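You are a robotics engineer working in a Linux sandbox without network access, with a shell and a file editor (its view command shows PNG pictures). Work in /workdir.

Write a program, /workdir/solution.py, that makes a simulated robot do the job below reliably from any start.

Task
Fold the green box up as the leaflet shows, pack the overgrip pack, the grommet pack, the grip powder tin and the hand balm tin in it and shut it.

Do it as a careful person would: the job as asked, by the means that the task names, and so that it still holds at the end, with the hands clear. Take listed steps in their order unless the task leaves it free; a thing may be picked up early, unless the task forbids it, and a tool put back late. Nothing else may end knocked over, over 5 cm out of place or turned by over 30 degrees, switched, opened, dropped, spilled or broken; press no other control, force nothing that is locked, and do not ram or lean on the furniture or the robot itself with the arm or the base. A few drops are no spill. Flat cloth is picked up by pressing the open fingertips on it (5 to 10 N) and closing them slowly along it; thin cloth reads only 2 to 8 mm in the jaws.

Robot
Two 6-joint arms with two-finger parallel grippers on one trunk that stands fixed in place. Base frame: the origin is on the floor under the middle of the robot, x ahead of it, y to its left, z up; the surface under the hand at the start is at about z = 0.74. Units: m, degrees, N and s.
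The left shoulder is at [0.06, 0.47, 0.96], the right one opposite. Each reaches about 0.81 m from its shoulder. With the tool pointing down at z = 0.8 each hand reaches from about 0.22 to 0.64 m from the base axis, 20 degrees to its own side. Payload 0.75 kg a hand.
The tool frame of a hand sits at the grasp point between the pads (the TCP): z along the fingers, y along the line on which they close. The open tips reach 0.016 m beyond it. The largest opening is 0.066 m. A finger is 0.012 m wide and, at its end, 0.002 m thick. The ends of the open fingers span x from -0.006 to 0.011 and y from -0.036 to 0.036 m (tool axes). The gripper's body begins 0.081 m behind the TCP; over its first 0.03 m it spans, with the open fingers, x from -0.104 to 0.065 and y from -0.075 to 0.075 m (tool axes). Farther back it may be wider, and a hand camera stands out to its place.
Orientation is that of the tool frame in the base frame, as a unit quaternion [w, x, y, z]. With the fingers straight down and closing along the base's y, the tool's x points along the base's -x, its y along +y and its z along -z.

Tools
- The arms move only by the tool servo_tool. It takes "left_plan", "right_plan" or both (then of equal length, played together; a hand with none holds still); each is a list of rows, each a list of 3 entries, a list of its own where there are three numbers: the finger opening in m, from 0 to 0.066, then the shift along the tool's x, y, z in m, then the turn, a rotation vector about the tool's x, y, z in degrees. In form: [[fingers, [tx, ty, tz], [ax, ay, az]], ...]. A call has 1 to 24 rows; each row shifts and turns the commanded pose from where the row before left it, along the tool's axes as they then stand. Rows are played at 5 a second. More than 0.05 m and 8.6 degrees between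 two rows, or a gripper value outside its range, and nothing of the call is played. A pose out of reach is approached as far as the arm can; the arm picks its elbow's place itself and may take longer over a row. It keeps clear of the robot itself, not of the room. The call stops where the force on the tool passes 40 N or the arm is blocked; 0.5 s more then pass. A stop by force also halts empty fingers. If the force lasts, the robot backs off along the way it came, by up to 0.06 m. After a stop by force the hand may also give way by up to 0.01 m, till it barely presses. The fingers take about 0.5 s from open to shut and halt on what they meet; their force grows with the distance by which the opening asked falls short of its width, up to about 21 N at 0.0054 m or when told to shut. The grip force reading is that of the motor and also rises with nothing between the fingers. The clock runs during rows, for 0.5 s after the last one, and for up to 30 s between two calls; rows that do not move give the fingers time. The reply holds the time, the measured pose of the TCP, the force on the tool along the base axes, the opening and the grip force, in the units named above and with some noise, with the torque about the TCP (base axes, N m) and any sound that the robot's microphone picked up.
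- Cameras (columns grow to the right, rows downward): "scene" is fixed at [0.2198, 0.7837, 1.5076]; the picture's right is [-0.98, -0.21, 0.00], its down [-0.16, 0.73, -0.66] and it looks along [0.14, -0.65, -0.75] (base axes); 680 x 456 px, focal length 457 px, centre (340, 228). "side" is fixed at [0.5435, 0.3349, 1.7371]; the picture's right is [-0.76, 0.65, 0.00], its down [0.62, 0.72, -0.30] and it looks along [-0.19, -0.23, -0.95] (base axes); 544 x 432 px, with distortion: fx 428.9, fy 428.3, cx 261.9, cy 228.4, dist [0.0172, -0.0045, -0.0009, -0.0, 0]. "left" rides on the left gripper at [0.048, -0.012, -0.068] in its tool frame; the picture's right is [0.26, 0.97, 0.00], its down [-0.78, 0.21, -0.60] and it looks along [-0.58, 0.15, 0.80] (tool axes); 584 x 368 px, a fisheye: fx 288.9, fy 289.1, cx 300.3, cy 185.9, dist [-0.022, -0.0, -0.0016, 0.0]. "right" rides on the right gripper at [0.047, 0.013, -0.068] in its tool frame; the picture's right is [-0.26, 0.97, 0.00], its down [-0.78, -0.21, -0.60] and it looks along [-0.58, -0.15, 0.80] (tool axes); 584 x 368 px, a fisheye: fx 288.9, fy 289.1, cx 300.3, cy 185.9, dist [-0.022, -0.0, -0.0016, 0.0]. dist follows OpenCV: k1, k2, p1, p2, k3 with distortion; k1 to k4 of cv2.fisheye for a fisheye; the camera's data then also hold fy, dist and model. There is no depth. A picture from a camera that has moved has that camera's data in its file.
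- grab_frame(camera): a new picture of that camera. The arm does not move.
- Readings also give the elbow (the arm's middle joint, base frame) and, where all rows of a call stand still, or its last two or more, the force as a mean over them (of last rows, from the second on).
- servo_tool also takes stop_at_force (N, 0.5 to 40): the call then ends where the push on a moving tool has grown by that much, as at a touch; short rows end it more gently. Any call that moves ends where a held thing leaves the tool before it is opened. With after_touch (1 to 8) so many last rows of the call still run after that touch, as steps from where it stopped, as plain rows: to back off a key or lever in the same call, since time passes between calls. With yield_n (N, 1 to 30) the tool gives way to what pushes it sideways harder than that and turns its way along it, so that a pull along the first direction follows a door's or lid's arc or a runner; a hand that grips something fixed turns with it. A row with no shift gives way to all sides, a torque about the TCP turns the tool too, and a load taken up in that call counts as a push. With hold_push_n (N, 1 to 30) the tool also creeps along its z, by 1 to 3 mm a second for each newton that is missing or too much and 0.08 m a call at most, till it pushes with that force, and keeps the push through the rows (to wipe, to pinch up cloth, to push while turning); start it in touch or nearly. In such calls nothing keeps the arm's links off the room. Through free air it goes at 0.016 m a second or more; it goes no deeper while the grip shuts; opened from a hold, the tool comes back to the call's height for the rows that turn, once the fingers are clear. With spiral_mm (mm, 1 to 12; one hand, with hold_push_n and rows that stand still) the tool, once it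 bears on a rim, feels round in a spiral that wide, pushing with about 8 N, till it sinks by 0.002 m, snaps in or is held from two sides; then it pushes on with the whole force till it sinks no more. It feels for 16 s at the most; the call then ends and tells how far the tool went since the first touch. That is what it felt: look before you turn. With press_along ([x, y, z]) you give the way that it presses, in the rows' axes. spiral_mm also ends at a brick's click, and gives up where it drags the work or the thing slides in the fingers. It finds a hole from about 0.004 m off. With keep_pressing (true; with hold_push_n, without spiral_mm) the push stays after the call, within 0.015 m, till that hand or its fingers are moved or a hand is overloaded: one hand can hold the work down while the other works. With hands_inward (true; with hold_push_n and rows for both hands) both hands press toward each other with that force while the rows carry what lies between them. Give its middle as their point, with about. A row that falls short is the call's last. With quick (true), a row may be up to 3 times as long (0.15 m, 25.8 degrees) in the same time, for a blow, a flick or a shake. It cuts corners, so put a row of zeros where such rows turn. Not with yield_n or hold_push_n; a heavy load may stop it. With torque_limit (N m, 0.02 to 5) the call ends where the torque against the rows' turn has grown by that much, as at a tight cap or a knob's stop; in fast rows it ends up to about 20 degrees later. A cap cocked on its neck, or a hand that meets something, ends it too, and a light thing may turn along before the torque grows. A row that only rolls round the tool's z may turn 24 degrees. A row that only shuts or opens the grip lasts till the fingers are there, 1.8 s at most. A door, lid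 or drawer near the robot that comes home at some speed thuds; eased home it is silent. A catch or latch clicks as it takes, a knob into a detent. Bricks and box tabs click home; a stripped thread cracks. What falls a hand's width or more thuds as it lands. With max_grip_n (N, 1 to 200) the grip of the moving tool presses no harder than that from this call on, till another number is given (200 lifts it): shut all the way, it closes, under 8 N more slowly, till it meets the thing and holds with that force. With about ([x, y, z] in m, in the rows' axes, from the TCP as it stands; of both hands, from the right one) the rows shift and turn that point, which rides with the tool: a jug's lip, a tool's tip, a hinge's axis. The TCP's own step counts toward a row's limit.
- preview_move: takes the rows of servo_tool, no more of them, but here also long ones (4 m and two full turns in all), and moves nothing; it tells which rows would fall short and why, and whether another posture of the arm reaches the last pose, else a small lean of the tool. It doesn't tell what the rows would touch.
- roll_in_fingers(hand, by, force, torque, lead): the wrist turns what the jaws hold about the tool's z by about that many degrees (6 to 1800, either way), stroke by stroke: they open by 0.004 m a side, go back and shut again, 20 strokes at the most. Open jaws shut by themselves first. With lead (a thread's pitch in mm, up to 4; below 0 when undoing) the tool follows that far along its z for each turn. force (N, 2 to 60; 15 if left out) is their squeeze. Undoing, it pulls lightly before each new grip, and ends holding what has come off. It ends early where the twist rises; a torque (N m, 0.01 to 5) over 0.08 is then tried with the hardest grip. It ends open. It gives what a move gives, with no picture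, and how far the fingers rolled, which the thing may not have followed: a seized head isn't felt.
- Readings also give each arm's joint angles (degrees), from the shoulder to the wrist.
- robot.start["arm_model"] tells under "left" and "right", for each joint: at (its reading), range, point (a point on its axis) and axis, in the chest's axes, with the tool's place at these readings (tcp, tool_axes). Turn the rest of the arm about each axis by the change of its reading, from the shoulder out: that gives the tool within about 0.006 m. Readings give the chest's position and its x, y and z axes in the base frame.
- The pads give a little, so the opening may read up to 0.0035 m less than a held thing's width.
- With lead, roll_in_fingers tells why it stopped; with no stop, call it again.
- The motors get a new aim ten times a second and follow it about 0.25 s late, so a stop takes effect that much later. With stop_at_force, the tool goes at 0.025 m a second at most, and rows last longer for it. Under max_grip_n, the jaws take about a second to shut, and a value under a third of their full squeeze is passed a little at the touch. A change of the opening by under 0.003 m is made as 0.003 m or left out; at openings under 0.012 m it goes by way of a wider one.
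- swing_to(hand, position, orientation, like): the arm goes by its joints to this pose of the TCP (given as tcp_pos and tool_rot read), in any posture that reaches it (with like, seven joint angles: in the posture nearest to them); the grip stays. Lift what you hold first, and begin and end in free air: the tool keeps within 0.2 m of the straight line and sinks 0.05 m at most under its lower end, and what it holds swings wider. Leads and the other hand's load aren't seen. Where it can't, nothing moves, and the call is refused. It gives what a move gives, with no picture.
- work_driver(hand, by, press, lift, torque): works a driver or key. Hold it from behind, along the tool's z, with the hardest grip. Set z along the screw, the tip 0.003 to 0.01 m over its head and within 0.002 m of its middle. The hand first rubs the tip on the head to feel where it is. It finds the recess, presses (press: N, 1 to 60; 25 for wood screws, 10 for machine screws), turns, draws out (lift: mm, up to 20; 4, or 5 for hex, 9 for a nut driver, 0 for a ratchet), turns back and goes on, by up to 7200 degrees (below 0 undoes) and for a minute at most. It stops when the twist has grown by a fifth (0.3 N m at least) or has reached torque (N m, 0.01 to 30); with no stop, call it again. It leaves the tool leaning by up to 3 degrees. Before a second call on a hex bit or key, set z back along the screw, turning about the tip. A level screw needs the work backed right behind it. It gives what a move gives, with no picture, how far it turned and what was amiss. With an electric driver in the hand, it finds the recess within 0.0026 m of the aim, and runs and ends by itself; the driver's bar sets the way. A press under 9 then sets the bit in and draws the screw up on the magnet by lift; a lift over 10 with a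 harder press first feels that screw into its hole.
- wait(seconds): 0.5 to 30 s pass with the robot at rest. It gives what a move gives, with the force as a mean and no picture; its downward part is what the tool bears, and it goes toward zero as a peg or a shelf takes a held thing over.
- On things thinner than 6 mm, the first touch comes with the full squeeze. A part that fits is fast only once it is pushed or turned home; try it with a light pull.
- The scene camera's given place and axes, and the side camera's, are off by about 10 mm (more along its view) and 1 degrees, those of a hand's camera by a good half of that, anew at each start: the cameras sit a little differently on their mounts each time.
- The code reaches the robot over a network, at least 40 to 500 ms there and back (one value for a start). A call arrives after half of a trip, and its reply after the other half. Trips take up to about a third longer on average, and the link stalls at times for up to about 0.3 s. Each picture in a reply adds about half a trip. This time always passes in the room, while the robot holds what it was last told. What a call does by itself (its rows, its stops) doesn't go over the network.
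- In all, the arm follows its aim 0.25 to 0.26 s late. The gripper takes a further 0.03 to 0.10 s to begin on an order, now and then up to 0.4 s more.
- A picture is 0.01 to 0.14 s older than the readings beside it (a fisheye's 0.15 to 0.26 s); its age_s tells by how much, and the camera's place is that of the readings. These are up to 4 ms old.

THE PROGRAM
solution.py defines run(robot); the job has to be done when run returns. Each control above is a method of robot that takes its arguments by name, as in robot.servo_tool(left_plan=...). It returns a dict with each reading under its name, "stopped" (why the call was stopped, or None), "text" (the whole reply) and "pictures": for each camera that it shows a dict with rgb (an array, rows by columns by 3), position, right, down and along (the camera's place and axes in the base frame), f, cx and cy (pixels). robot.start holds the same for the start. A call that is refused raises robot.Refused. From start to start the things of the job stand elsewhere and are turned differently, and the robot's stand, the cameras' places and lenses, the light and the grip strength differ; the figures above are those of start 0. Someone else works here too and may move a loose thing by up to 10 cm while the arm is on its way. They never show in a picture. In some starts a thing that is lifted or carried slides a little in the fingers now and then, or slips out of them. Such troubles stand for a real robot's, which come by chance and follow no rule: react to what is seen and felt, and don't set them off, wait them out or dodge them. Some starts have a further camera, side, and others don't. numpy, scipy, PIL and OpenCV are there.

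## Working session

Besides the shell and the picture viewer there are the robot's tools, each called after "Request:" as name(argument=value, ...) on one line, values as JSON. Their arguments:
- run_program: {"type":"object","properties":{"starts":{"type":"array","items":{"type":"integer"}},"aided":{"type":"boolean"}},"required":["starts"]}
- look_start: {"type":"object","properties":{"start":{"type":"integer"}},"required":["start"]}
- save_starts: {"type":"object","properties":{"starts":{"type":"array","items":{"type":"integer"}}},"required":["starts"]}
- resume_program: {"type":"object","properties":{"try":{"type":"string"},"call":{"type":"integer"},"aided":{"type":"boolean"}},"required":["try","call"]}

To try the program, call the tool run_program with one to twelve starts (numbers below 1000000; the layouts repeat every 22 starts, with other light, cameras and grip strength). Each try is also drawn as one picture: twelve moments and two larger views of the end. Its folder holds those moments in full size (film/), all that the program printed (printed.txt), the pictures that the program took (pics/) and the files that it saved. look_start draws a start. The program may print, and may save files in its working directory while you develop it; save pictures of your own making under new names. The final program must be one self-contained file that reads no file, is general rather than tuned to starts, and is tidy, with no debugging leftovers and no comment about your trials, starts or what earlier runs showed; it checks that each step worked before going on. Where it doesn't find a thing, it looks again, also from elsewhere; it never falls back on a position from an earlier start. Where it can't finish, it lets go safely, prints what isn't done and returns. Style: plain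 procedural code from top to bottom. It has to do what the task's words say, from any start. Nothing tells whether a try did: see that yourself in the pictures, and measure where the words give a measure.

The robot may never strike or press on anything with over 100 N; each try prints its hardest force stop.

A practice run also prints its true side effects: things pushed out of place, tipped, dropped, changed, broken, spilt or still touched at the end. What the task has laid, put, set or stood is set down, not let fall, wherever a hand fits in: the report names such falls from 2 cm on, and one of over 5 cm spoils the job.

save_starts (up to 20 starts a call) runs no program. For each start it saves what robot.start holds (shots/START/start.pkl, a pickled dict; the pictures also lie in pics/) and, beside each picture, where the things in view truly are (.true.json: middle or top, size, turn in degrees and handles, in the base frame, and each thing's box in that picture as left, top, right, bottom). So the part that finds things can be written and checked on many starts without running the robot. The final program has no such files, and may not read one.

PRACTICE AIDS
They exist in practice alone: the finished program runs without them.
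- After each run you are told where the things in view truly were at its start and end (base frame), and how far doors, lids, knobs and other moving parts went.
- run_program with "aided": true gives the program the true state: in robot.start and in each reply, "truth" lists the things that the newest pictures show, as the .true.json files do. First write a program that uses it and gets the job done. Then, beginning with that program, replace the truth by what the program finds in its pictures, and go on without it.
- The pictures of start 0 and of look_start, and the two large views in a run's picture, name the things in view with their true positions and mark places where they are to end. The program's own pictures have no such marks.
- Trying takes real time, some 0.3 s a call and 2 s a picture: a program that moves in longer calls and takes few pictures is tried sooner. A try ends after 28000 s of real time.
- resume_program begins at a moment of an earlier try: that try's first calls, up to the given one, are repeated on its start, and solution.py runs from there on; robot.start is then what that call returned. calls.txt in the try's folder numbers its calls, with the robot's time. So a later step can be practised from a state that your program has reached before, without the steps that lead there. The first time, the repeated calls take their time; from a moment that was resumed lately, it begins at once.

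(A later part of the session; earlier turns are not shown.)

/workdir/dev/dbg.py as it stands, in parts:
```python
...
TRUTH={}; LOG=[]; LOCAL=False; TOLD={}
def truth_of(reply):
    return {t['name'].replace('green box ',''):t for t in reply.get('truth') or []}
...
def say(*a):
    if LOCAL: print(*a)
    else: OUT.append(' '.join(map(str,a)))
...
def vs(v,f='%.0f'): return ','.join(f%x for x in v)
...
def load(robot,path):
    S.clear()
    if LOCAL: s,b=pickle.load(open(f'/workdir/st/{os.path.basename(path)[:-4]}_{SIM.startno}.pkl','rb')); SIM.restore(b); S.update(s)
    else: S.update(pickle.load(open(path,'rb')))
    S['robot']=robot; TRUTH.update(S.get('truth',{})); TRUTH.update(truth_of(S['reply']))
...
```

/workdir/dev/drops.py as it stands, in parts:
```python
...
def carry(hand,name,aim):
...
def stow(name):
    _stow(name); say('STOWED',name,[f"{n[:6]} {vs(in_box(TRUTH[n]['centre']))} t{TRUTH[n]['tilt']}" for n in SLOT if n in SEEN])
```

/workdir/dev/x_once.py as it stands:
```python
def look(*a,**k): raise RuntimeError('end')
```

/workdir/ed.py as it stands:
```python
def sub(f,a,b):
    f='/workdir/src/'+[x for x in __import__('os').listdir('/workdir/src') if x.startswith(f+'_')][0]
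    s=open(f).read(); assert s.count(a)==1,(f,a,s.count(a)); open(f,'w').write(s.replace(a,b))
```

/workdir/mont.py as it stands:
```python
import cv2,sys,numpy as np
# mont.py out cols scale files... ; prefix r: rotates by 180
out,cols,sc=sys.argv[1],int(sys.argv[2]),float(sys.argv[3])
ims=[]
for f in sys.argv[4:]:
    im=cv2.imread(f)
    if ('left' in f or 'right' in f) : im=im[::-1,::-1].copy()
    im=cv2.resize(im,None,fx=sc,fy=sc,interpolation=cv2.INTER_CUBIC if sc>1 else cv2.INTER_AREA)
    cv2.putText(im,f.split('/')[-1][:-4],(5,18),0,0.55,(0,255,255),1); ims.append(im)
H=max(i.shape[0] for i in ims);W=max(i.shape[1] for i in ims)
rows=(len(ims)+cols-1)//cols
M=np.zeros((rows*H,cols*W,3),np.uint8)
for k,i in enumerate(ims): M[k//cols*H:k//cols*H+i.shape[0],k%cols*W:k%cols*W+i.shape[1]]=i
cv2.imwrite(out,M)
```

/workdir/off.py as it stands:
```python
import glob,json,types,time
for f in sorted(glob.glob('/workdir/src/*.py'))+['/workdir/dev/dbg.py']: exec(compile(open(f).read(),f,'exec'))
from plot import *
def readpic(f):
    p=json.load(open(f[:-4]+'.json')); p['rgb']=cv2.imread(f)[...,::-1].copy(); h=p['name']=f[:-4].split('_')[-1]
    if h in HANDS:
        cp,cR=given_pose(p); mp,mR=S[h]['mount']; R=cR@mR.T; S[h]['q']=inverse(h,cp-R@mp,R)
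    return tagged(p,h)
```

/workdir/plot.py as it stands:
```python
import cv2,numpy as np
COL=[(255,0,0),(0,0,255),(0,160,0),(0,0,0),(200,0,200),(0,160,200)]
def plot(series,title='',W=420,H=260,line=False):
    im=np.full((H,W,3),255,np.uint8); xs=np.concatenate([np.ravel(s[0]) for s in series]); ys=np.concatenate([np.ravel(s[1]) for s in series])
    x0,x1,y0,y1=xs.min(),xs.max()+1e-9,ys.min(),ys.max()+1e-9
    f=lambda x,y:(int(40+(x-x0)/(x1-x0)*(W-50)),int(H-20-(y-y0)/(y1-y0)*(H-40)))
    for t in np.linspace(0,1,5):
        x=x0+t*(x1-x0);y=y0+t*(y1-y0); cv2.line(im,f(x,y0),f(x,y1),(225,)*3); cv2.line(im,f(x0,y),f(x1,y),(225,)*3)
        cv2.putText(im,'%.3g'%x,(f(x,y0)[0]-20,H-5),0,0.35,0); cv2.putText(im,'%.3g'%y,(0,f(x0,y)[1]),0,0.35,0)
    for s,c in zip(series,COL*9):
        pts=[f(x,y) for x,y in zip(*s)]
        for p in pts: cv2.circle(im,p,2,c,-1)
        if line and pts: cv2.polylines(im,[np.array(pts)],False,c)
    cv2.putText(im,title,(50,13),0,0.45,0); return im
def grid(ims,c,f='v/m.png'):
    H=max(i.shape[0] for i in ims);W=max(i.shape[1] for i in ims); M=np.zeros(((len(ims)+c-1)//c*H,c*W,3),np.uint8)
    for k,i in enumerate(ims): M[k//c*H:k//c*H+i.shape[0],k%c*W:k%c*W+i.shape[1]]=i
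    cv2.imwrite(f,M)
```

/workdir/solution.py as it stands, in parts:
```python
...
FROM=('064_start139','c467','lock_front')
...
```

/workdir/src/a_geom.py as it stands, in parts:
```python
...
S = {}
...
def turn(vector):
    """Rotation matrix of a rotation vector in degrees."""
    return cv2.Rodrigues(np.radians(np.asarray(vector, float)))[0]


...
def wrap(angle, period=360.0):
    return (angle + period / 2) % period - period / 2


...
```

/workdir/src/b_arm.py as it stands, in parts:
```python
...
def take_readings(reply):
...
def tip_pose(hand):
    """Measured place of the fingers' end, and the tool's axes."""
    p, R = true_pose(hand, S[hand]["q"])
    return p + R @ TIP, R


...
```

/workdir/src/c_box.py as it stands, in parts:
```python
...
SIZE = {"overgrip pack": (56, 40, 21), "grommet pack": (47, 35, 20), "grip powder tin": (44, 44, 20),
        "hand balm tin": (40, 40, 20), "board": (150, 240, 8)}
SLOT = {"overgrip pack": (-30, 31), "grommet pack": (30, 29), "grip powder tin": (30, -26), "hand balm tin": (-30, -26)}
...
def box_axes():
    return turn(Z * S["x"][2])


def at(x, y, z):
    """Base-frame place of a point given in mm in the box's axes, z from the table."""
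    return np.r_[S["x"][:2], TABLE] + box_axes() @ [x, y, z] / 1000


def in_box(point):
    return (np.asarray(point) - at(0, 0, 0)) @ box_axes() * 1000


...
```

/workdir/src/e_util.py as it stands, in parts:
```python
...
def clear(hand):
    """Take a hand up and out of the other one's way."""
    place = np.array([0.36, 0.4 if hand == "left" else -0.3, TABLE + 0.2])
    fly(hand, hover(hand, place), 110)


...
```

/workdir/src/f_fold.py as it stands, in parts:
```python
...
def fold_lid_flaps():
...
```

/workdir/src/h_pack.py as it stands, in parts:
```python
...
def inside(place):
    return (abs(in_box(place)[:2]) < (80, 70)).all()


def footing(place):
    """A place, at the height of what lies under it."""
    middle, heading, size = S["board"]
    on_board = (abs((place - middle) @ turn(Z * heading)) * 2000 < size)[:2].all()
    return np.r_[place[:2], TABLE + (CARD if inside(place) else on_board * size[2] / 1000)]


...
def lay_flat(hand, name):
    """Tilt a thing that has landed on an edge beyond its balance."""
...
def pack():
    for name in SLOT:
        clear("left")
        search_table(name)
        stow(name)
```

Request:
resume_program(try="064_start139", call=467, aided=true)

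```text
start 139: the program ran to its end; ended at 1013 s after 36 calls; force stops 1, the hardest at 41 N; side effects: none; picture: runs/071_start139/film.png
truly, at the start (base frame, m): green box middle [0.358, 0.238, 0.741], turned -7.0 degrees; overgrip pack middle [0.419, -0.044, 0.758], turned -65.0 degrees; green box inside top [0.358, 0.24, 0.743], turned -7.0 degrees; grommet pack middle [0.454, -0.116, 0.758], turned -65.0 degrees; grip powder tin middle [0.324, -0.087, 0.758], turned -65.0 degrees; hand balm tin middle [0.358, -0.159, 0.758], turned -65.0 degrees; green box front wall middle [0.345, 0.136, 0.741], turned to -0.0 degrees (shut 90.0, open 0.0); green box wall top middle [0.341, 0.106, 0.741], turned to -0.0 degrees (shut 90.0, open 0.0); green box right side middle [0.47, 0.224, 0.741], turned to -0.0 degrees (shut 90.0, open 0.0); green box left side middle [0.246, 0.253, 0.741], turned to -0.0 degrees (shut 90.0, open 0.0); green box right front ear middle [0.457, 0.122, 0.741], turned to -0.0 degrees (shut 90.0, open 0.0); green box inner wall middle [0.337, 0.077, 0.741], turned to -0.0 degrees (shut 90.0, open 0.0); green box left front ear middle [0.233, 0.151, 0.741], turned to -0.0 degrees (shut 90.0, open 0.0); green box back wall middle [0.371, 0.341, 0.741], turned to -0.0 degrees (shut 90.0, open 0.0); goods board middle [0.386, -0.102, 0.746], turned -65.0 degrees; green box right back ear middle [0.483, 0.326, 0.741], turned to 0.0 degrees (shut 90.0, open 0.0)
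truly, at the end (base frame, m): green box middle [0.365, 0.115, 0.742], turned -8.0 degrees; overgrip pack middle [0.419, -0.044, 0.758], turned -65.0 degrees; green box inside top [0.365, 0.117, 0.743], turned -8.0 degrees; grommet pack middle [0.454, -0.116, 0.758], turned -65.0 degrees; grip powder tin middle [0.324, -0.087, 0.758], turned -65.0 degrees; hand balm tin middle [0.358, -0.159, 0.758], turned -65.0 degrees; green box right front ear middle [0.411, 0.034, 0.769], turned to 89.6 degrees (shut 90.0, open 0.0); green box wall top middle [0.354, 0.042, 0.795], turned to 77.6 degrees (shut 90.0, open 0.0); green box inner wall middle [0.355, 0.046, 0.77], turned to 101.5 degrees (shut 90.0, open 0.0); green box front wall middle [0.354, 0.039, 0.768], turned to 89.6 degrees (shut 90.0, open 0.0); green box right side middle [0.451, 0.103, 0.768], turned to 88.7 degrees (shut 90.0, open 0.0); green box left front ear middle [0.297, 0.05, 0.769], turned to 89.6 degrees (shut 90.0, open 0.0); green box right back ear middle [0.433, 0.182, 0.769], turned to 85.2 degrees (shut 90.0, open 0.0); goods board middle [0.386, -0.102, 0.746], turned -65.0 degrees; green box left side middle [0.278, 0.127, 0.768], turned to 88.7 degrees (shut 90.0, open 0.0); green box left back ear middle [0.318, 0.198, 0.769], turned to 85.0 degrees (shut 90.0, open 0.0)
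truly, parts that move: green box front wall turns from 90 (shut) to 0 (open) degrees: -0 at the start, -0 to 90.6 on the way, 89.6 at the end; green box wall top turns from 90 (shut) to 0 (open) degrees: -0 at the start, -0 to 80.2 on the way, 77.6 at the end; green box right side turns from 90 (shut) to 0 (open) degrees: -0 at the start, -0 to 92 on the way, 88.7 at the end; green box left side turns from 90 (shut) to 0 (open) degrees: -0 at the start, -0 to 89.8 on the way, 88.7 at the end; green box right front ear turns from 90 (shut) to 0 (open) degrees: -0 at the start, -0 to 90 on the way, 89.6 at the end; green box inner wall turns from 90 (shut) to 0 (open) degrees: -0 at the start, -0 to 122.6 on the way, 101.5 at the end; green box left front ear turns from 90 (shut) to 0 (open) degrees: -0 at the start, -0 to 104.5 on the way, 89.6 at the end; green box back wall turns from 90 (shut) to 0 (open) degrees: -0 at the start, -0.8 to 0.2 on the way, -0.2 at the end
inner 467; 
    look(over=(0, 0))
    ~~~~^^^^^^^^^^^^^
  File "solution.py", line 1697, in look
    def look(*a,**k): raise RuntimeError('end')
                      ^^^^^^^^^^^^^^^^^^^^^^^^^
RuntimeError: end
```

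```bash
cd /workdir && cat runs/071_start139/out.txt | sed -E 's/ (L|R)(BE|W)=[-0-9]+//g; s/ [0-9]+\/[0-9]+//g' | cut -c1-170 | grep '^\[' | head -40; d=runs/064_start134/pics; ls $d | sort -n | grep png | awk -F_ '$1>780 && $1<830' | tr '\n' ' '; grep -A12 "spot grip powder" runs/064_start134/out.txt | cut -c1-140 | head -12
```

```text
[474] roof: F=87 T=17 I=80 LS=86 RS=82 LFE=89 RFE=89 x=361 y=224 yaw=-8 |r miss -2,1,3 g0/22 F -1,-11,5  
[476] roof: F=85 T=20 I=105 RS=86 |r miss -0,-1,-4 g48/1 F -0,-5,5  
[479] both: T=22 |l miss -1,1,-4 g41/1 F 16,-12,-4  
[481] rolled: F=91 T=56 I=123 LS=88 RS=88 x=363 |l miss 2,-2,3 g8/24 F -12,8,4  
[490] STOP: I=120 y=199 stopped in row 3 (left hand): the held thing left the tool; the commanded pose is now the measured one 
[491] STOP: T=60 I=119 stopped in row 6 (left hand): the held thing left the tool; the commanded pose is now the measured one 
[491] press 19:  |r miss 0,0,0 g0/23 F 1,1,1 |l miss 2,-0,2 g10/2 F -0,-0,0 stopped in row 6 (left hand): the held thing left the tool; the commanded pose is now the meas
[492] press 25: T=63 I=116 |r miss -0,-0,2 g0/23 F -3,-12,20 |l miss 2,-0,2 g10/1 F -0,1,0  
[495] press 30: T=76 I=104 |r miss -0,-1,1 g0/22 F 0,6,21 |l miss 2,-1,2 g9/2 F -0,-0,-1  
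[496] press 33: T=80 I=100 LS=89 RS=89 |r miss -0,-1,0 g0/22 F -0,-6,24 |l miss 2,-1,2 g9/2 F -1,-1,1  ['click, click']
784_right.png 796_right.png 801_right.png 805_right.png 810_right.png 814_right.png 819_right.png 823_right.png 828_right.png [723] spot grip powder tin (44, 44, 20) 0.96 in 89,-192,8 err -10,-4,0 27:   
[726] gripped:  |r miss -2,-1,-4 g43/9 F 0,-1,4  
[736] spot grip powder tin (44, 44, 20) 0.94 in 30,-23,3 err -7,-3,-0 7:   
[741] spot grip powder tin (44, 44, 20) 0.94 in 31,-24,3 err -7,-3,0 7:   
[751] spot hand balm tin (40, 40, 20) 0.99 in 12,-169,8 err -10,-3,-0 26:   
[754] gripped:  |r miss -1,-1,-3 g39/8 F -0,-1,6  
[763] spot hand balm tin (40, 40, 20) 0.89 in -27,-15,3 err -3,7,-10 7:   
[768] spot hand balm tin (40, 20, 40) 0.75 in -28,-24,3 err -5,-2,-10 -54:   
[772] spot hand balm tin (40, 40, 20) 0.88 in -23,-17,3 err -0,4,-10 7:   
[777] spot hand balm tin (40, 20, 40) 0.73 in -28,-24,3 err -6,-1,-10 -54:   
[781] spot hand balm tin (40, 40, 20) 0.86 in -23,-18,3 err 0,4,-10 7:   
[786] spot hand balm tin (40, 20, 40) 0.78 in -28,-24,3 err -6,-1,-10 -54:   
```

```bash
cd /workdir && cat > t44.py <<'E'
exec(open('/workdir/off.py').read())
S.update(pickle.load(open('runs/064_start134/fold_lid_flaps.pkl','rb')))
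for r in pickle.load(open('runs/064_start134/log.pkl','rb')):
    if 751<=r['call']<=763:
        S['x']=r['x']; T=truth_of(r).get('hand balm tin')
        if r['tool']=='grab_frame': print(r['call'],'pic',T); continue
        take_readings(r); a=r['aim']['right']
        print(r['call'],r['tool'],vs(in_box(tip_pose('right')[0])),'aim',vs(in_box(a[0])),'z',vs(a[1][:,2]@box_axes(),'%.2f'),'g',r['right_opening'],r['right_finger_force'],'F',r['right_contact_force'],re.findall('heard.*',r['text']),r['stopped'])
E
python t44.py | cut -c1-260; d=runs/064_start134/pics; python mont.py v/m.png 2 1 $d/784_right.png $d/796_right.png $d/801_right.png $d/805_right.png
```

```text
751 pic {'name': 'hand balm tin', 'centre': [0.367, -0.011, 0.758], 'size': [0.04, 0.04, 0.02], 'yaw': 154.0, 'tilt': 0, 'foot_top_z': [0.748, 0.768]}
752 servo_tool 11,-169,70 aim 12,-169,70 z 0.05,0.13,-0.99 g 0.062 0.0 F [1.6, 0.4, 4.3] [] None
753 servo_tool 11,-169,14 aim 12,-169,14 z 0.05,0.13,-0.99 g 0.062 0.1 F [1.6, 4.3, 4.4] [] None
754 servo_tool 11,-170,12 aim 12,-169,14 z 0.05,0.13,-0.99 g 0.0391 8.4 F [-0.5, -0.6, 5.9] [] None
755 servo_tool 11,-167,49 aim 12,-169,49 z 0.05,0.13,-0.99 g 0.0391 8.9 F [-0.3, 1.4, -8.4] [] None
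756 servo_tool -29,-26,78 aim -30,-26,80 z -0.00,0.41,-0.91 g 0.0391 9.0 F [-14.0, -27.4, 0.9] [] None
757 servo_tool -30,-27,23 aim -30,-26,24 z -0.00,0.41,-0.91 g 0.0391 9.2 F [-0.8, -3.0, 4.0] [] None
758 servo_tool -29,-23,15 aim -30,-26,10 z -0.00,0.41,-0.91 g 0.0391 9.2 F [7.7, 14.1, 6.4] [] None
759 servo_tool -29,-37,90 aim -30,-38,87 z -0.00,0.41,-0.91 g 0.0481 0.1 F [2.9, 4.8, -7.1] [] None
760 servo_tool -29,-37,91 aim -30,-38,87 z -0.00,0.41,-0.91 g 0.0481 0.0 F [3.6, 6.5, -6.5] [] None
761 servo_tool -31,-45,91 aim -30,-44,91 z 0.00,0.41,-0.91 g 0.066 0.2 F [13.9, 28.3, -2.2] [] None
762 wait -31,-45,91 aim -30,-44,91 z 0.00,0.41,-0.91 g 0.066 0.1 F [12.5, 25.5, -3.1] [] None
763 pic {'name': 'hand balm tin', 'centre': [0.35, 0.138, 0.763], 'size': [0.04, 0.04, 0.02], 'yaw': 173.0, 'tilt': 35, 'foot_top_z': [0.742, 0.783]}
```

View /workdir/v/m.png

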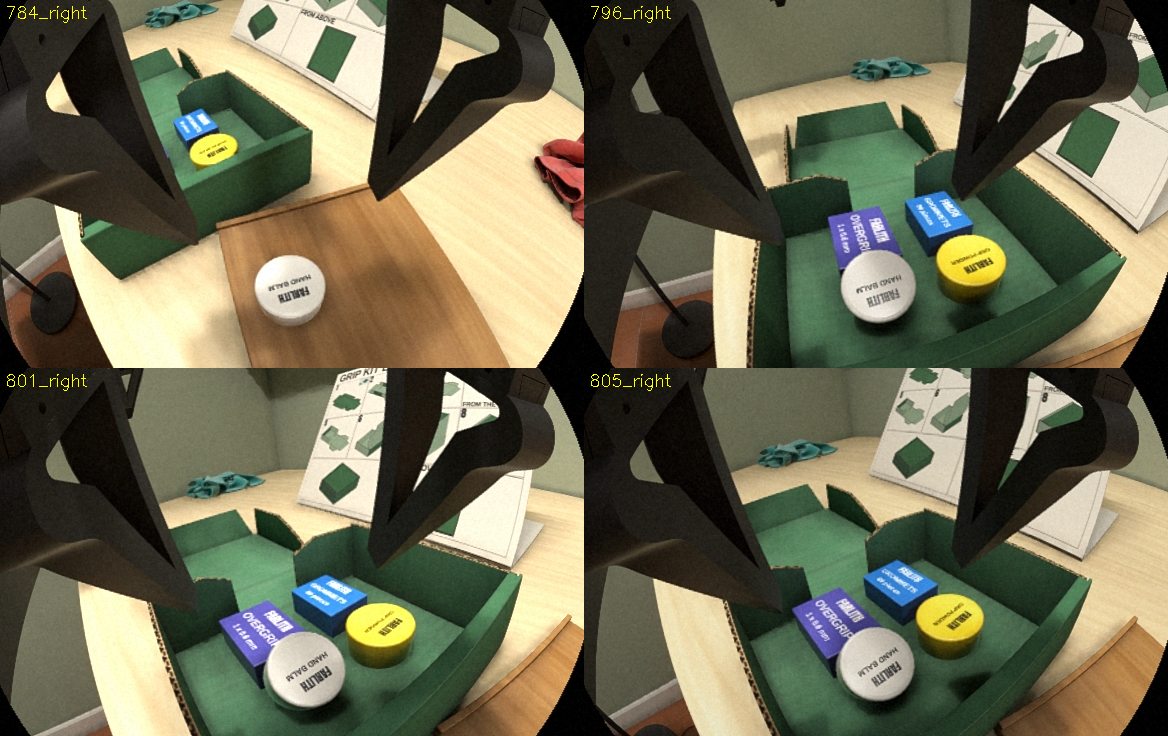

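```bash
cd /workdir && sed -n '/saved fold_lid_flaps/,$p' runs/064_start134/out.txt | cut -c1-150 | head -14; grep -B4 "saved fold_lid_flaps" runs/064_start134/out.txt | cut -c1-150; cat > t45.py <<'E'
exec(open('/workdir/off.py').read())
for d in sorted(glob.glob('runs/064_*')+glob.glob('runs/061_*')):
    try: S.update(pickle.load(open(d+'/fold_lid_flaps.pkl','rb')))
    except: continue
    c0=S['calls']
    try: c1=pickle.load(open(d+'/pack.pkl','rb'))['calls']
    except: c1=765
    out=[];last=None;G={}
    for r in pickle.load(open(d+'/log.pkl','rb')):
        T=truth_of(r)
        if c0<=r['call']<=c1 and 'green box' in T:
            b=T['green box']; p=np.r_[np.array(b['centre'][:2])*1000,b['yaw']]
            if last is None: p0=p
            if last is not None and abs(p-last).max()>2.5: out.append(f"{r['call']-c0}:{vs(p-last)}")
            last=p
            for n in SLOT:
                if n in T: G[n]=(np.array(T[n]['centre'])-b['centre'])@turn(Z*b['yaw'])*1000
    print(d[5:],vs(p0),out,[vs(G[n][:2]) for n in SLOT if n in G])
E
python t45.py | cut -c1-200
```

```text
saved fold_lid_flaps call 647
[657] spot overgrip pack (56, 40, 21) 0.96 in 55,-290,8 err -13,-2,-0 -1:   
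[660] gripped:  |r miss 1,-1,-1 g39/8 F -1,-2,4  
[669] spot overgrip pack (56, 40, 21) 0.95 in -29,-15,3 err -6,-0,-0 -2:   
[672] gripped:  |l miss -1,0,-1 g39/8 F -0,-0,7  
[680] spot overgrip pack (56, 40, 21) 0.92 in -29,32,3 err -6,-0,0 -1:   
[690] spot grommet pack (47, 35, 20) 0.96 in -22,-266,8 err -12,-1,-0 -1:   
[693] gripped:  |r miss 1,-2,-2 g34/8 F -2,-7,4  
[702] spot grommet pack (47, 35, 20) 0.96 in 31,-26,3 err -7,-2,-0 -1: x=380 y=145  
[705] gripped:  |l miss -1,0,-1 g34/8 F 1,-0,6  
[713] spot grommet pack (47, 35, 20) 0.96 in 31,30,3 err -6,-2,-0 -1:   
[723] spot grip powder tin (44, 44, 20) 0.96 in 89,-192,8 err -10,-4,0 27:   
[726] gripped:  |r miss -2,-1,-4 g43/9 F 0,-1,4  
[736] spot grip powder tin (44, 44, 20) 0.94 in 30,-23,3 err -7,-3,-0 7:   
[630] look 0.91 398/405 227/255 130/153 err -6,-1,-0 T~79(84) I~100(95):   
[635] look 0.96 399/408 305/316 129/131 err -6,-1,-0 T~79(84) I~100(95) LW~90(95):   
[640] upright: RW=123 x=384 |l miss -0,1,-1 g12/1 F 10,-1,7  
[647] look 0.96 395/405 314/324 132/134 err -6,-1,-1 T~79(84) I~100(95) LW~88(95): RW=97 x=382  
saved fold_lid_flaps call 647
061_start106 366,103,-7 [] ['-32,33', '27,32', '-33,-24', '26,-21']
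061_start108 364,108,-9 [] ['-29,32', '31,31', '-30,-26', '30,-24']
061_start111 358,112,-4 [] ['-30,34', '29,30', '-30,-26', '30,-24']
061_start112 376,155,-8 ['49:-2,-9,-1'] ['-28,33', '31,41', '-27,-17', '34,-11']
061_start113 375,101,-8 [] ['-28,30', '31,29', '-29,-25', '29,-22']
061_start114 371,123,-8 [] ['-31,33', '30,29', '-30,-28', '30,-25']
061_start115 357,107,-8 [] ['-34,29', '26,32', '-34,-23', '22,-23']
061_start116 367,106,-9 [] ['-30,31', '29,29', '-31,-24', '29,-24']
061_start117 356,113,-8 [] ['-29,32', '31,31', '-32,-27', '28,-25']
061_start118 363,99,-8 [] ['-28,29', '29,28', '-30,-28', '29,-26']
061_start119 361,113,-8 [] ['-31,32', '26,29', '-32,-26', '28,-24']
061_start120 362,113,-8 [] ['-32,36', '31,32', '-31,-26', '28,-21']
064_start131 368,110,-9 [] ['-30,32', '31,29', '29,-24', '-29,-27']
064_start132 366,106,-8 [] ['-30,31', '30,30', '26,-26', '-32,-26']
064_start133 364,103,-7 [] ['-29,33', '31,28', '29,-27', '-30,-27']
064_start134 382,156,-10 ['51:-2,-11,-1'] ['-27,36', '31,41', '31,-11', '-28,-12']
064_start135 360,104,-4 [] ['-31,32', '29,30', '28,-23', '-30,-24']
064_start136 367,129,-5 [] ['-29,32', '30,31', '29,-24', '-32,-22']
064_start137 373,99,-7 [] ['-28,28', '32,26', '32,-28', '-28,-25']
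064_start138 362,101,-7 [] ['-29,31', '30,31', '28,-24', '-30,-25']
064_start140 354,102,-9 [] ['-30,31', '29,32', '31,-27', '-31,-28']
064_start141 360,108,-9 [] ['-32,34', '29,30', '26,-25', '-32,-20']
064_start142 362,101,-7 [] ['-31,32', '29,32', '29,-24', '-32,-25']
```

```bash
cd /workdir && python - <<'E'
from ed import sub
sub('h','''            laid = False
            if size == SIZE[name]:
                carry(hand, name, aim)
                laid = True
            else:
                lay_flat(hand, name)
            continue
''','''            if inside(place) and round_ > 11:
                return
            laid = False
            if size == SIZE[name] or round_ % 3 == 2:
                carry(hand, name, aim)
                laid = True
            else:
                lay_flat(hand, name)
''')
sub('h','''    return np.linalg.norm(seen - place) < 0.015 and abs(wrap(turned - heading, 180)) < 20
''','''    return np.linalg.norm(seen - place) < 0.015 and (size[0] == size[1] or abs(wrap(turned - heading, 180)) < 20)
''')
E
cat > dev/x_stow.py <<'E'
def run(robot):
    load(robot,f'/workdir/runs/{FROM[0]}/{FROM[1]}.pkl'); n='hand balm tin'
    S[n]=footing(at(-30,-26,0)),S['x'][2]+90,SIZE[n]; clear('right'); look(over=(0,0)); stow(n); say('STOWED',TRUTH[n],vs(in_box(TRUTH[n]['centre'])))
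E
./mkstate 064_start134 fold_lid_flaps 759; EXTRA=dev/x_stow.py ./mk 064_start134 c759 x
```

```text
376,155,-11,89,79,100,-0,0,61,89,90,86,88,90,90,84,98
```

Request:
resume_program(try="064_start134", call=759, aided=true)

```text
start 134: the program ran to its end; ended at 1518 s after 46 calls; force stops 3, the hardest at 44 N; side effects: none; picture: runs/072_start134/film.png
truly, at the start (base frame, m): green box middle [0.409, 0.314, 0.741], turned 8.0 degrees; overgrip pack middle [0.39, -0.138, 0.758], turned 153.0 degrees; green box inside top [0.409, 0.316, 0.743], turned 8.0 degrees; grommet pack middle [0.318, -0.102, 0.758], turned 153.0 degrees; grip powder tin middle [0.439, -0.045, 0.758], turned 153.0 degrees; hand balm tin middle [0.367, -0.009, 0.758], turned 153.0 degrees; goods board middle [0.38, -0.072, 0.746], turned 153.0 degrees; green box left side middle [0.297, 0.298, 0.741], turned to -0.0 degrees (shut 90.0, open 0.0); green box back wall middle [0.394, 0.416, 0.741], turned to -0.0 degrees (shut 90.0, open 0.0); green box left back ear middle [0.282, 0.399, 0.741], turned to 0.0 degrees (shut 90.0, open 0.0); green box front wall middle [0.424, 0.212, 0.741], turned to -0.0 degrees (shut 90.0, open 0.0); green box left front ear middle [0.312, 0.196, 0.741], turned to -0.0 degrees (shut 90.0, open 0.0); green box wall top middle [0.429, 0.183, 0.741], turned to -0.0 degrees (shut 90.0, open 0.0); green box right side middle [0.521, 0.331, 0.741], turned to -0.0 degrees (shut 90.0, open 0.0); green box inner wall middle [0.433, 0.153, 0.741], turned to -0.0 degrees (shut 90.0, open 0.0); green box right back ear middle [0.506, 0.432, 0.741], turned to 0.0 degrees (shut 90.0, open 0.0)
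truly, at the end (base frame, m): green box middle [0.377, 0.136, 0.741], turned -13.0 degrees; overgrip pack middle [0.364, 0.177, 0.753], turned -99.0 degrees; green box inside top [0.378, 0.137, 0.743], turned -13.0 degrees; grommet pack middle [0.416, 0.169, 0.753], turned -102.0 degrees; grip powder tin middle [0.407, 0.119, 0.753], turned 170.0 degrees; hand balm tin middle [0.346, 0.117, 0.753], turned -155.0 degrees; green box wall top middle [0.361, 0.064, 0.795], turned to 83.9 degrees (shut 90.0, open 0.0); green box inner wall middle [0.362, 0.068, 0.769], turned to 95.3 degrees (shut 90.0, open 0.0); green box left front ear middle [0.305, 0.077, 0.769], turned to 89.6 degrees (shut 90.0, open 0.0); green box front wall middle [0.36, 0.061, 0.768], turned to 89.5 degrees (shut 90.0, open 0.0); green box left side middle [0.292, 0.155, 0.768], turned to 88.9 degrees (shut 90.0, open 0.0); green box left back ear middle [0.337, 0.222, 0.769], turned to 85.2 degrees (shut 90.0, open 0.0); green box right side middle [0.462, 0.117, 0.768], turned to 89.0 degrees (shut 90.0, open 0.0); green box right back ear middle [0.45, 0.197, 0.769], turned to 85.0 degrees (shut 90.0, open 0.0); green box back wall middle [0.4, 0.237, 0.741], turned to -0.0 degrees (shut 90.0, open 0.0); green box left lid wing middle [0.344, 0.353, 0.762], turned to 94.6 degrees (shut 90.0, open 0.0)
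truly, parts that move: green box left side turns from 90 (shut) to 0 (open) degrees: -0 at the start, -0 to 146.3 on the way, 88.9 at the end; green box back wall turns from 90 (shut) to 0 (open) degrees: -0 at the start, -0.5 to 0.1 on the way, -0 at the end; green box left back ear turns from 90 (shut) to 0 (open) degrees: 0 at the start, -23.2 to 148.5 on the way, 85.2 at the end; green box front wall turns from 90 (shut) to 0 (open) degrees: -0 at the start, -2.7 to 91.1 on the way, 89.5 at the end; green box left front ear turns from 90 (shut) to 0 (open) degrees: -0 at the start, -23 to 145.6 on the way, 89.6 at the end; green box wall top turns from 90 (shut) to 0 (open) degrees: -0 at the start, -0 to 96.6 on the way, 83.9 at the end; green box right side turns from 90 (shut) to 0 (open) degrees: -0 at the start, -0 to 144.3 on the way, 89 at the end; green box inner wall turns from 90 (shut) to 0 (open) degrees: -0 at the start, -0 to 109.5 on the way, 95.3 at the end
```

```bash
cd /workdir && cat runs/072_start134/out.txt | sed -E 's/ (L|R)(BE|W)=[-0-9]+//g; s/ [0-9]+\/[0-9]+//g' | cut -c1-200 | head -40
```

```text
[765] look 0.91 err -6,-2,-1 T~79(84) I~100(95): F=90 T=84 I=95 Fl=61 LS=89 RS=89 LFE=90 RFE=90 x=380 y=145 yaw=-10  
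[769] spot hand balm tin (40, 40, 20) 0.87 in -27,-3,3 err -3,7,-10 7:   
[772] gripped:  |r miss 1,3,3 g39/5 F 2,6,4  
[783] look 0.92 err -5,-1,-1 T~79(84) I~100(95):   
[787] spot hand balm tin (40, 40, 20) 0.78 in -29,-38,3 err -8,-2,-0 -10:   
[790] gripped: x=378 y=137 yaw=-13 |r miss 1,1,1 g39/10 F 3,10,8  
[801] look 0.90 err -6,-2,-1 T~79(84) I~100(95):   
[805] spot hand balm tin (40, 40, 20) 0.97 in -28,-26,3 err -8,-2,-0 -25:   
STOWED {'name': 'hand balm tin', 'centre': [0.346, 0.117, 0.753], 'size': [0.04, 0.04, 0.02], 'yaw': -155.0, 'tilt': 0, 'foot_top_z': [0.743, 0.763]} -20,-23,13
```

```bash
cd /workdir && ls && ls bak && wc -l src/* && cat mk fin summ
```

```text
__pycache__
bak
chk.py
dev
ed.py
fin
flt
last
layouts.pkl
lg
lk
loose.py
lsim.py
mk
mkstate
mont.py
off.py
out
par
pics
plot.py
poses1.pkl
replay.py
runs
shots
solution.py
src
st
start0
summ
summ.py
t1.py
t10.py
t11.py
t12.py
t13.py
t14.py
t15.py
t16.py
t17.py
t18.py
t19.py
t2.py
t20.py
t21.py
t22.py
t23.py
t24.py
t25.py
t26.py
t27.py
t28.py
t29.py
t3.py
t30.py
t31.py
t32.py
t33.py
t34.py
t35.py
t36.py
t37.py
t38.py
t39.py
t4.py
t40.py
t41.py
t42.py
t43.py
t44.py
t45.py
t5.py
t6.py
t7.py
t8.py
t9.py
tr.py
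v
d_see_old.py
d_see_v2.py
dev
final_1.py
i_shut_hinge.py
src
src_0510
src_0725
src_0920
src_1305
src_1545
src_1620
   87 src/a_geom.py
  218 src/b_arm.py
  102 src/c_box.py
  345 src/d_see.py
  175 src/e_util.py
  259 src/f_fold.py
  141 src/g_lock.py
  126 src/h_pack.py
  130 src/i_shut.py
   28 src/j_main.py
 1611 total
#!/bin/bash
# mk [run state step] ; UNTIL=step
cat src/*.py dev/dbg.py dev/main.py $EXTRA > solution.py
if [ -n "$1" ]; then echo "FROM=('$1','$2','$3')"; else echo "FROM=None"; fi >> solution.py
echo "UNTIL='$UNTIL'; run=quiet(run)" >> solution.py
python -m py_compile solution.py
#!/usr/bin/env python
import re,glob,ast
s=''.join(open(f).read() for f in sorted(glob.glob('/workdir/src/*.py')))
out=[]
for l in s.split('\n'):
    if re.match(r'\s*(tell|tell_look|tell_spot|tell_reach|say|shot|peek|save)\(',l) or re.search(r': say\(',l): continue
    out.append(l.replace('except Setback as e:','except Setback:'))
s='\n'.join(out).rstrip()+'\n'
assert not re.search(r'\b(tell\w*|say|shot|peek|save)\(|TRUTH|truth|pickle|open\(',s), re.findall(r'\b(?:tell\w*|say|shot|peek|save)\(|TRUTH|truth|pickle|open\(',s)
ast.parse(s); open('/workdir/solution.py','w').write(s); print(len(out),'lines, longest',max(map(len,out)))
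#!/bin/bash
# summ runno : setbacks, stops and the end of each start's log
for d in runs/$1_*; do echo "== ${d#runs/}"; grep -E "SETBACK|REACH|Error|Setback:" $d/out.txt | sed -E 's/\(the readings.*//; s/the force on the tool passed its limit at//; s/stopped in //' | cut -c1-90; grep -E "press [0-9]+" $d/out.txt | tail -n1 | sed -E 's/miss [-0-9,]+//g; s/ +/ /g'; grep -E "guided" $d/out.txt | cut -d'|' -f1; grep '^\[' $d/out.txt | tail -n1 | sed -E 's/ [0-9]+\/[0-9]+//g; s/\.[0-9]{2}//g' | cut -c1-130; done
```

```bash
cd /workdir && cp -r src bak/src_1850 && EXTRA=dev/noside.py ./mk && cat dev/noside.py && tail -5 solution.py && cat src/j_main.py src/h_pack.py
```

```text
_run=run
def run(robot):
    if int(robot.start['pictures']['scene']['rgb'].sum())%2 and not FROM:
        robot.start=dict(robot.start,pictures={k:v for k,v in robot.start['pictures'].items() if k!='side'}); say('[0] REACH no side camera')
    _run(robot)
    if int(robot.start['pictures']['scene']['rgb'].sum())%2 and not FROM:
        robot.start=dict(robot.start,pictures={k:v for k,v in robot.start['pictures'].items() if k!='side'}); say('[0] REACH no side camera')
    _run(robot)
FROM=None
UNTIL=''; run=quiet(run)
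# ---------------------------------------------------------------- the job

def survey():
    find_blank()
    for hand, other in (HANDS, HANDS[::-1]):
        move(other, ([0.3, SHOULDER[other][1] * 0.9, 1.0], attitude(0)), step=0.04)
        calibrate(hand)
    search_table("board")
    clear("right")
    for hand in HANDS:
        settle(hand)


STEPS = ((survey, "finding the things"), (fold_sides, "raising the sides"), (fold_ears, "turning the ears in"),
         (lock_front, "locking the front wall"), (fold_lid_flaps, "folding the lid's flaps"),
         (pack, "packing the goods"), (shut_lid, "shutting the lid"))


def run(robot):
    begin(robot)
    for number, (step, _) in enumerate(STEPS):
        try:
            step()
        except (RuntimeError, robot.Refused) as trouble:
            for hand in HANDS:
                recover(hand)
            print(f"Stopped: {trouble}. Not done: {', '.join(words for _, words in STEPS[number:])}.")
            return
# ---------------------------------------------------------------- packing

def grasp(hand, name):
    """The open hand's aim round one of the goods, across its width."""
    place, heading, _ = S[name]
    point = np.r_[place[:2], TABLE + (0.01 if inside(place) else 0.0145)]
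    turns = range(0, 360, 30 if "tin" in name else 180)
    headings = sorted((heading + t for t in turns), key=lambda h: abs(wrap(h - bearing(hand, place))))
    choices = [(h, pitch, roll) for roll in (0, 8, -8, 14, -14) for pitch in (8, 0, 16, 24, 32, 40) for h in headings]

    def aim_at(choice):
        return point, attitude(*choice), OPEN, 0 * Z

    return aim_at(easiest(hand, lambda choice: [aim_at(choice), raised(aim_at(choice), 70)], choices))


def berth(hand, slot, most):
    """The aim that sets a held thing on the box's floor, with the hand pitched no more than it has to be."""
    def aim_at(pitch):
        return finger((*slot, 10), tool(0, pitch, 90) if hand == "right" else tool(0, -pitch, -90), 0, 0)

    return aim_at(easiest(hand, lambda pitch: [aim_at(pitch)], range(0, most + 1, 2), 0))


def inside(place):
    return (abs(in_box(place)[:2]) < (80, 70)).all()


def footing(place):
    """A place, at the height of what lies under it."""
    middle, heading, size = S["board"]
    on_board = (abs((place - middle) @ turn(Z * heading)) * 2000 < size)[:2].all()
    return np.r_[place[:2], TABLE + (CARD if inside(place) else on_board * size[2] / 1000)]


def sight(hand, name):
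    """Look at one of the goods from above; tell whether it lies about where it was thought to."""
    (place, heading, _), (tip, axes, opening, push) = S[name], grasp(hand, name)
    fly(hand, (tip - 0.045 * axes[:, 2] + 0.04 * Z, axes, opening, push), 90)
    (seen, turned, size), clearness = spot(name, [picture(hand)], footing(place), 0.04)
    tell_spot(name, seen, turned, clearness, size)
    if clearness < 0.6:
        clear("left")
        search_table(name)
        return False
    S[name] = footing(seen), turned, size
    return np.linalg.norm(seen - place) < 0.015 and (size[0] == size[1] or abs(wrap(turned - heading, 180)) < 20)


def take(hand, aim, width):
    """Come down round a thing and close on it gently."""
    fly(hand, raised(aim, 0, min(66, width + 22)), 70)
    move(hand, *[raised(aim, 0, 0)] * 7, free=False, max_grip_n=8)
    tell('gripped', hand)
    if abs(S[hand]["opening"] * 1000 - width) > 6:
        raise Setback("the thing is not in the hand")
    S[hand]["load"] = width / 1000


def let_go(hand):
    S[hand]["load"] = 0
    loose = raised(S[hand]["aim"], 0, min(66, S[hand]["opening"] * 1000 + 9))
    away = loose[0] - 0.03 * loose[1][:, 2]
    move(hand, loose, loose, (away,), (away + 0.05 * Z,), step=0.01, max_grip_n=200)


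def lay_flat(hand, name):
    """Tilt a thing that has landed on an edge beyond its balance."""
    place, heading, (length, _, height) = S[name]

    def aims_for(choice):
        way, first = choice
        tilts = [attitude(heading + way, first + tilt) for tilt in (0, 25, 50)]
        return [(place + Z * height / 2000 + 0.008 * axes[:, 2], axes, 0, 0 * Z) for axes in tilts]

    upright, tilted, over = aims_for(easiest(hand, aims_for, list(product((90, -90), (-20, -10, -30, 0, -40)))))
    take(hand, upright, length)
    move(hand, raised(tilted, 4), raised(over, 2), step=0.004, free=False)
    tell('tilted', hand)
    let_go(hand)


def carry(hand, name, aim):
    """Pick up one of the goods and set it down in the box."""
    take(hand, grasp(hand, name), SIZE[name][1])
    move(hand, raised(S[hand]["aim"], 5), raised(S[hand]["aim"], 35), step=0.012, free=False)
    fly(hand, raised(aim, 14), 80 if hand == "right" else 0)
    move(hand, aim, step=0.003, free=False)
    S[name] = footing(aim[0]), S["x"][2] + 90, SIZE[name]
    let_go(hand)


def stow(name):
    """Put one of the goods in its place; the left hand takes over where the right one falls short."""
    slot, laid = SLOT[name], False
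    for round_ in range(16):
        hand, aim = "right", berth("right", slot, 22 if slot[1] > 0 else 32)
        if room(hand, aim) < -1 and inside(S[name][0]):
            hand, aim = "left", berth("left", slot, 10)
        elif room(hand, aim) < -1:
            aim = berth(hand, (slot[0], min(slot[1], -18)), 34)
        clear("left" if hand == "right" else "right")
        with attempt(hand):
            if not sight(hand, name):
                continue
            place, _, size = S[name]
            if laid and size == SIZE[name] and np.linalg.norm(in_box(place)[:2] - slot) < 9 + round_:
                return
            if inside(place) and round_ > 11:
                return
            laid = False
            if size == SIZE[name] or round_ % 3 == 2:
                carry(hand, name, aim)
                laid = True
            else:
                lay_flat(hand, name)
        clear("right")
        look(over=(0, 0))
    raise RuntimeError(f"the {name} does not go in")


def pack():
    for name in SLOT:
        clear("left")
        search_table(name)
        stow(name)
```

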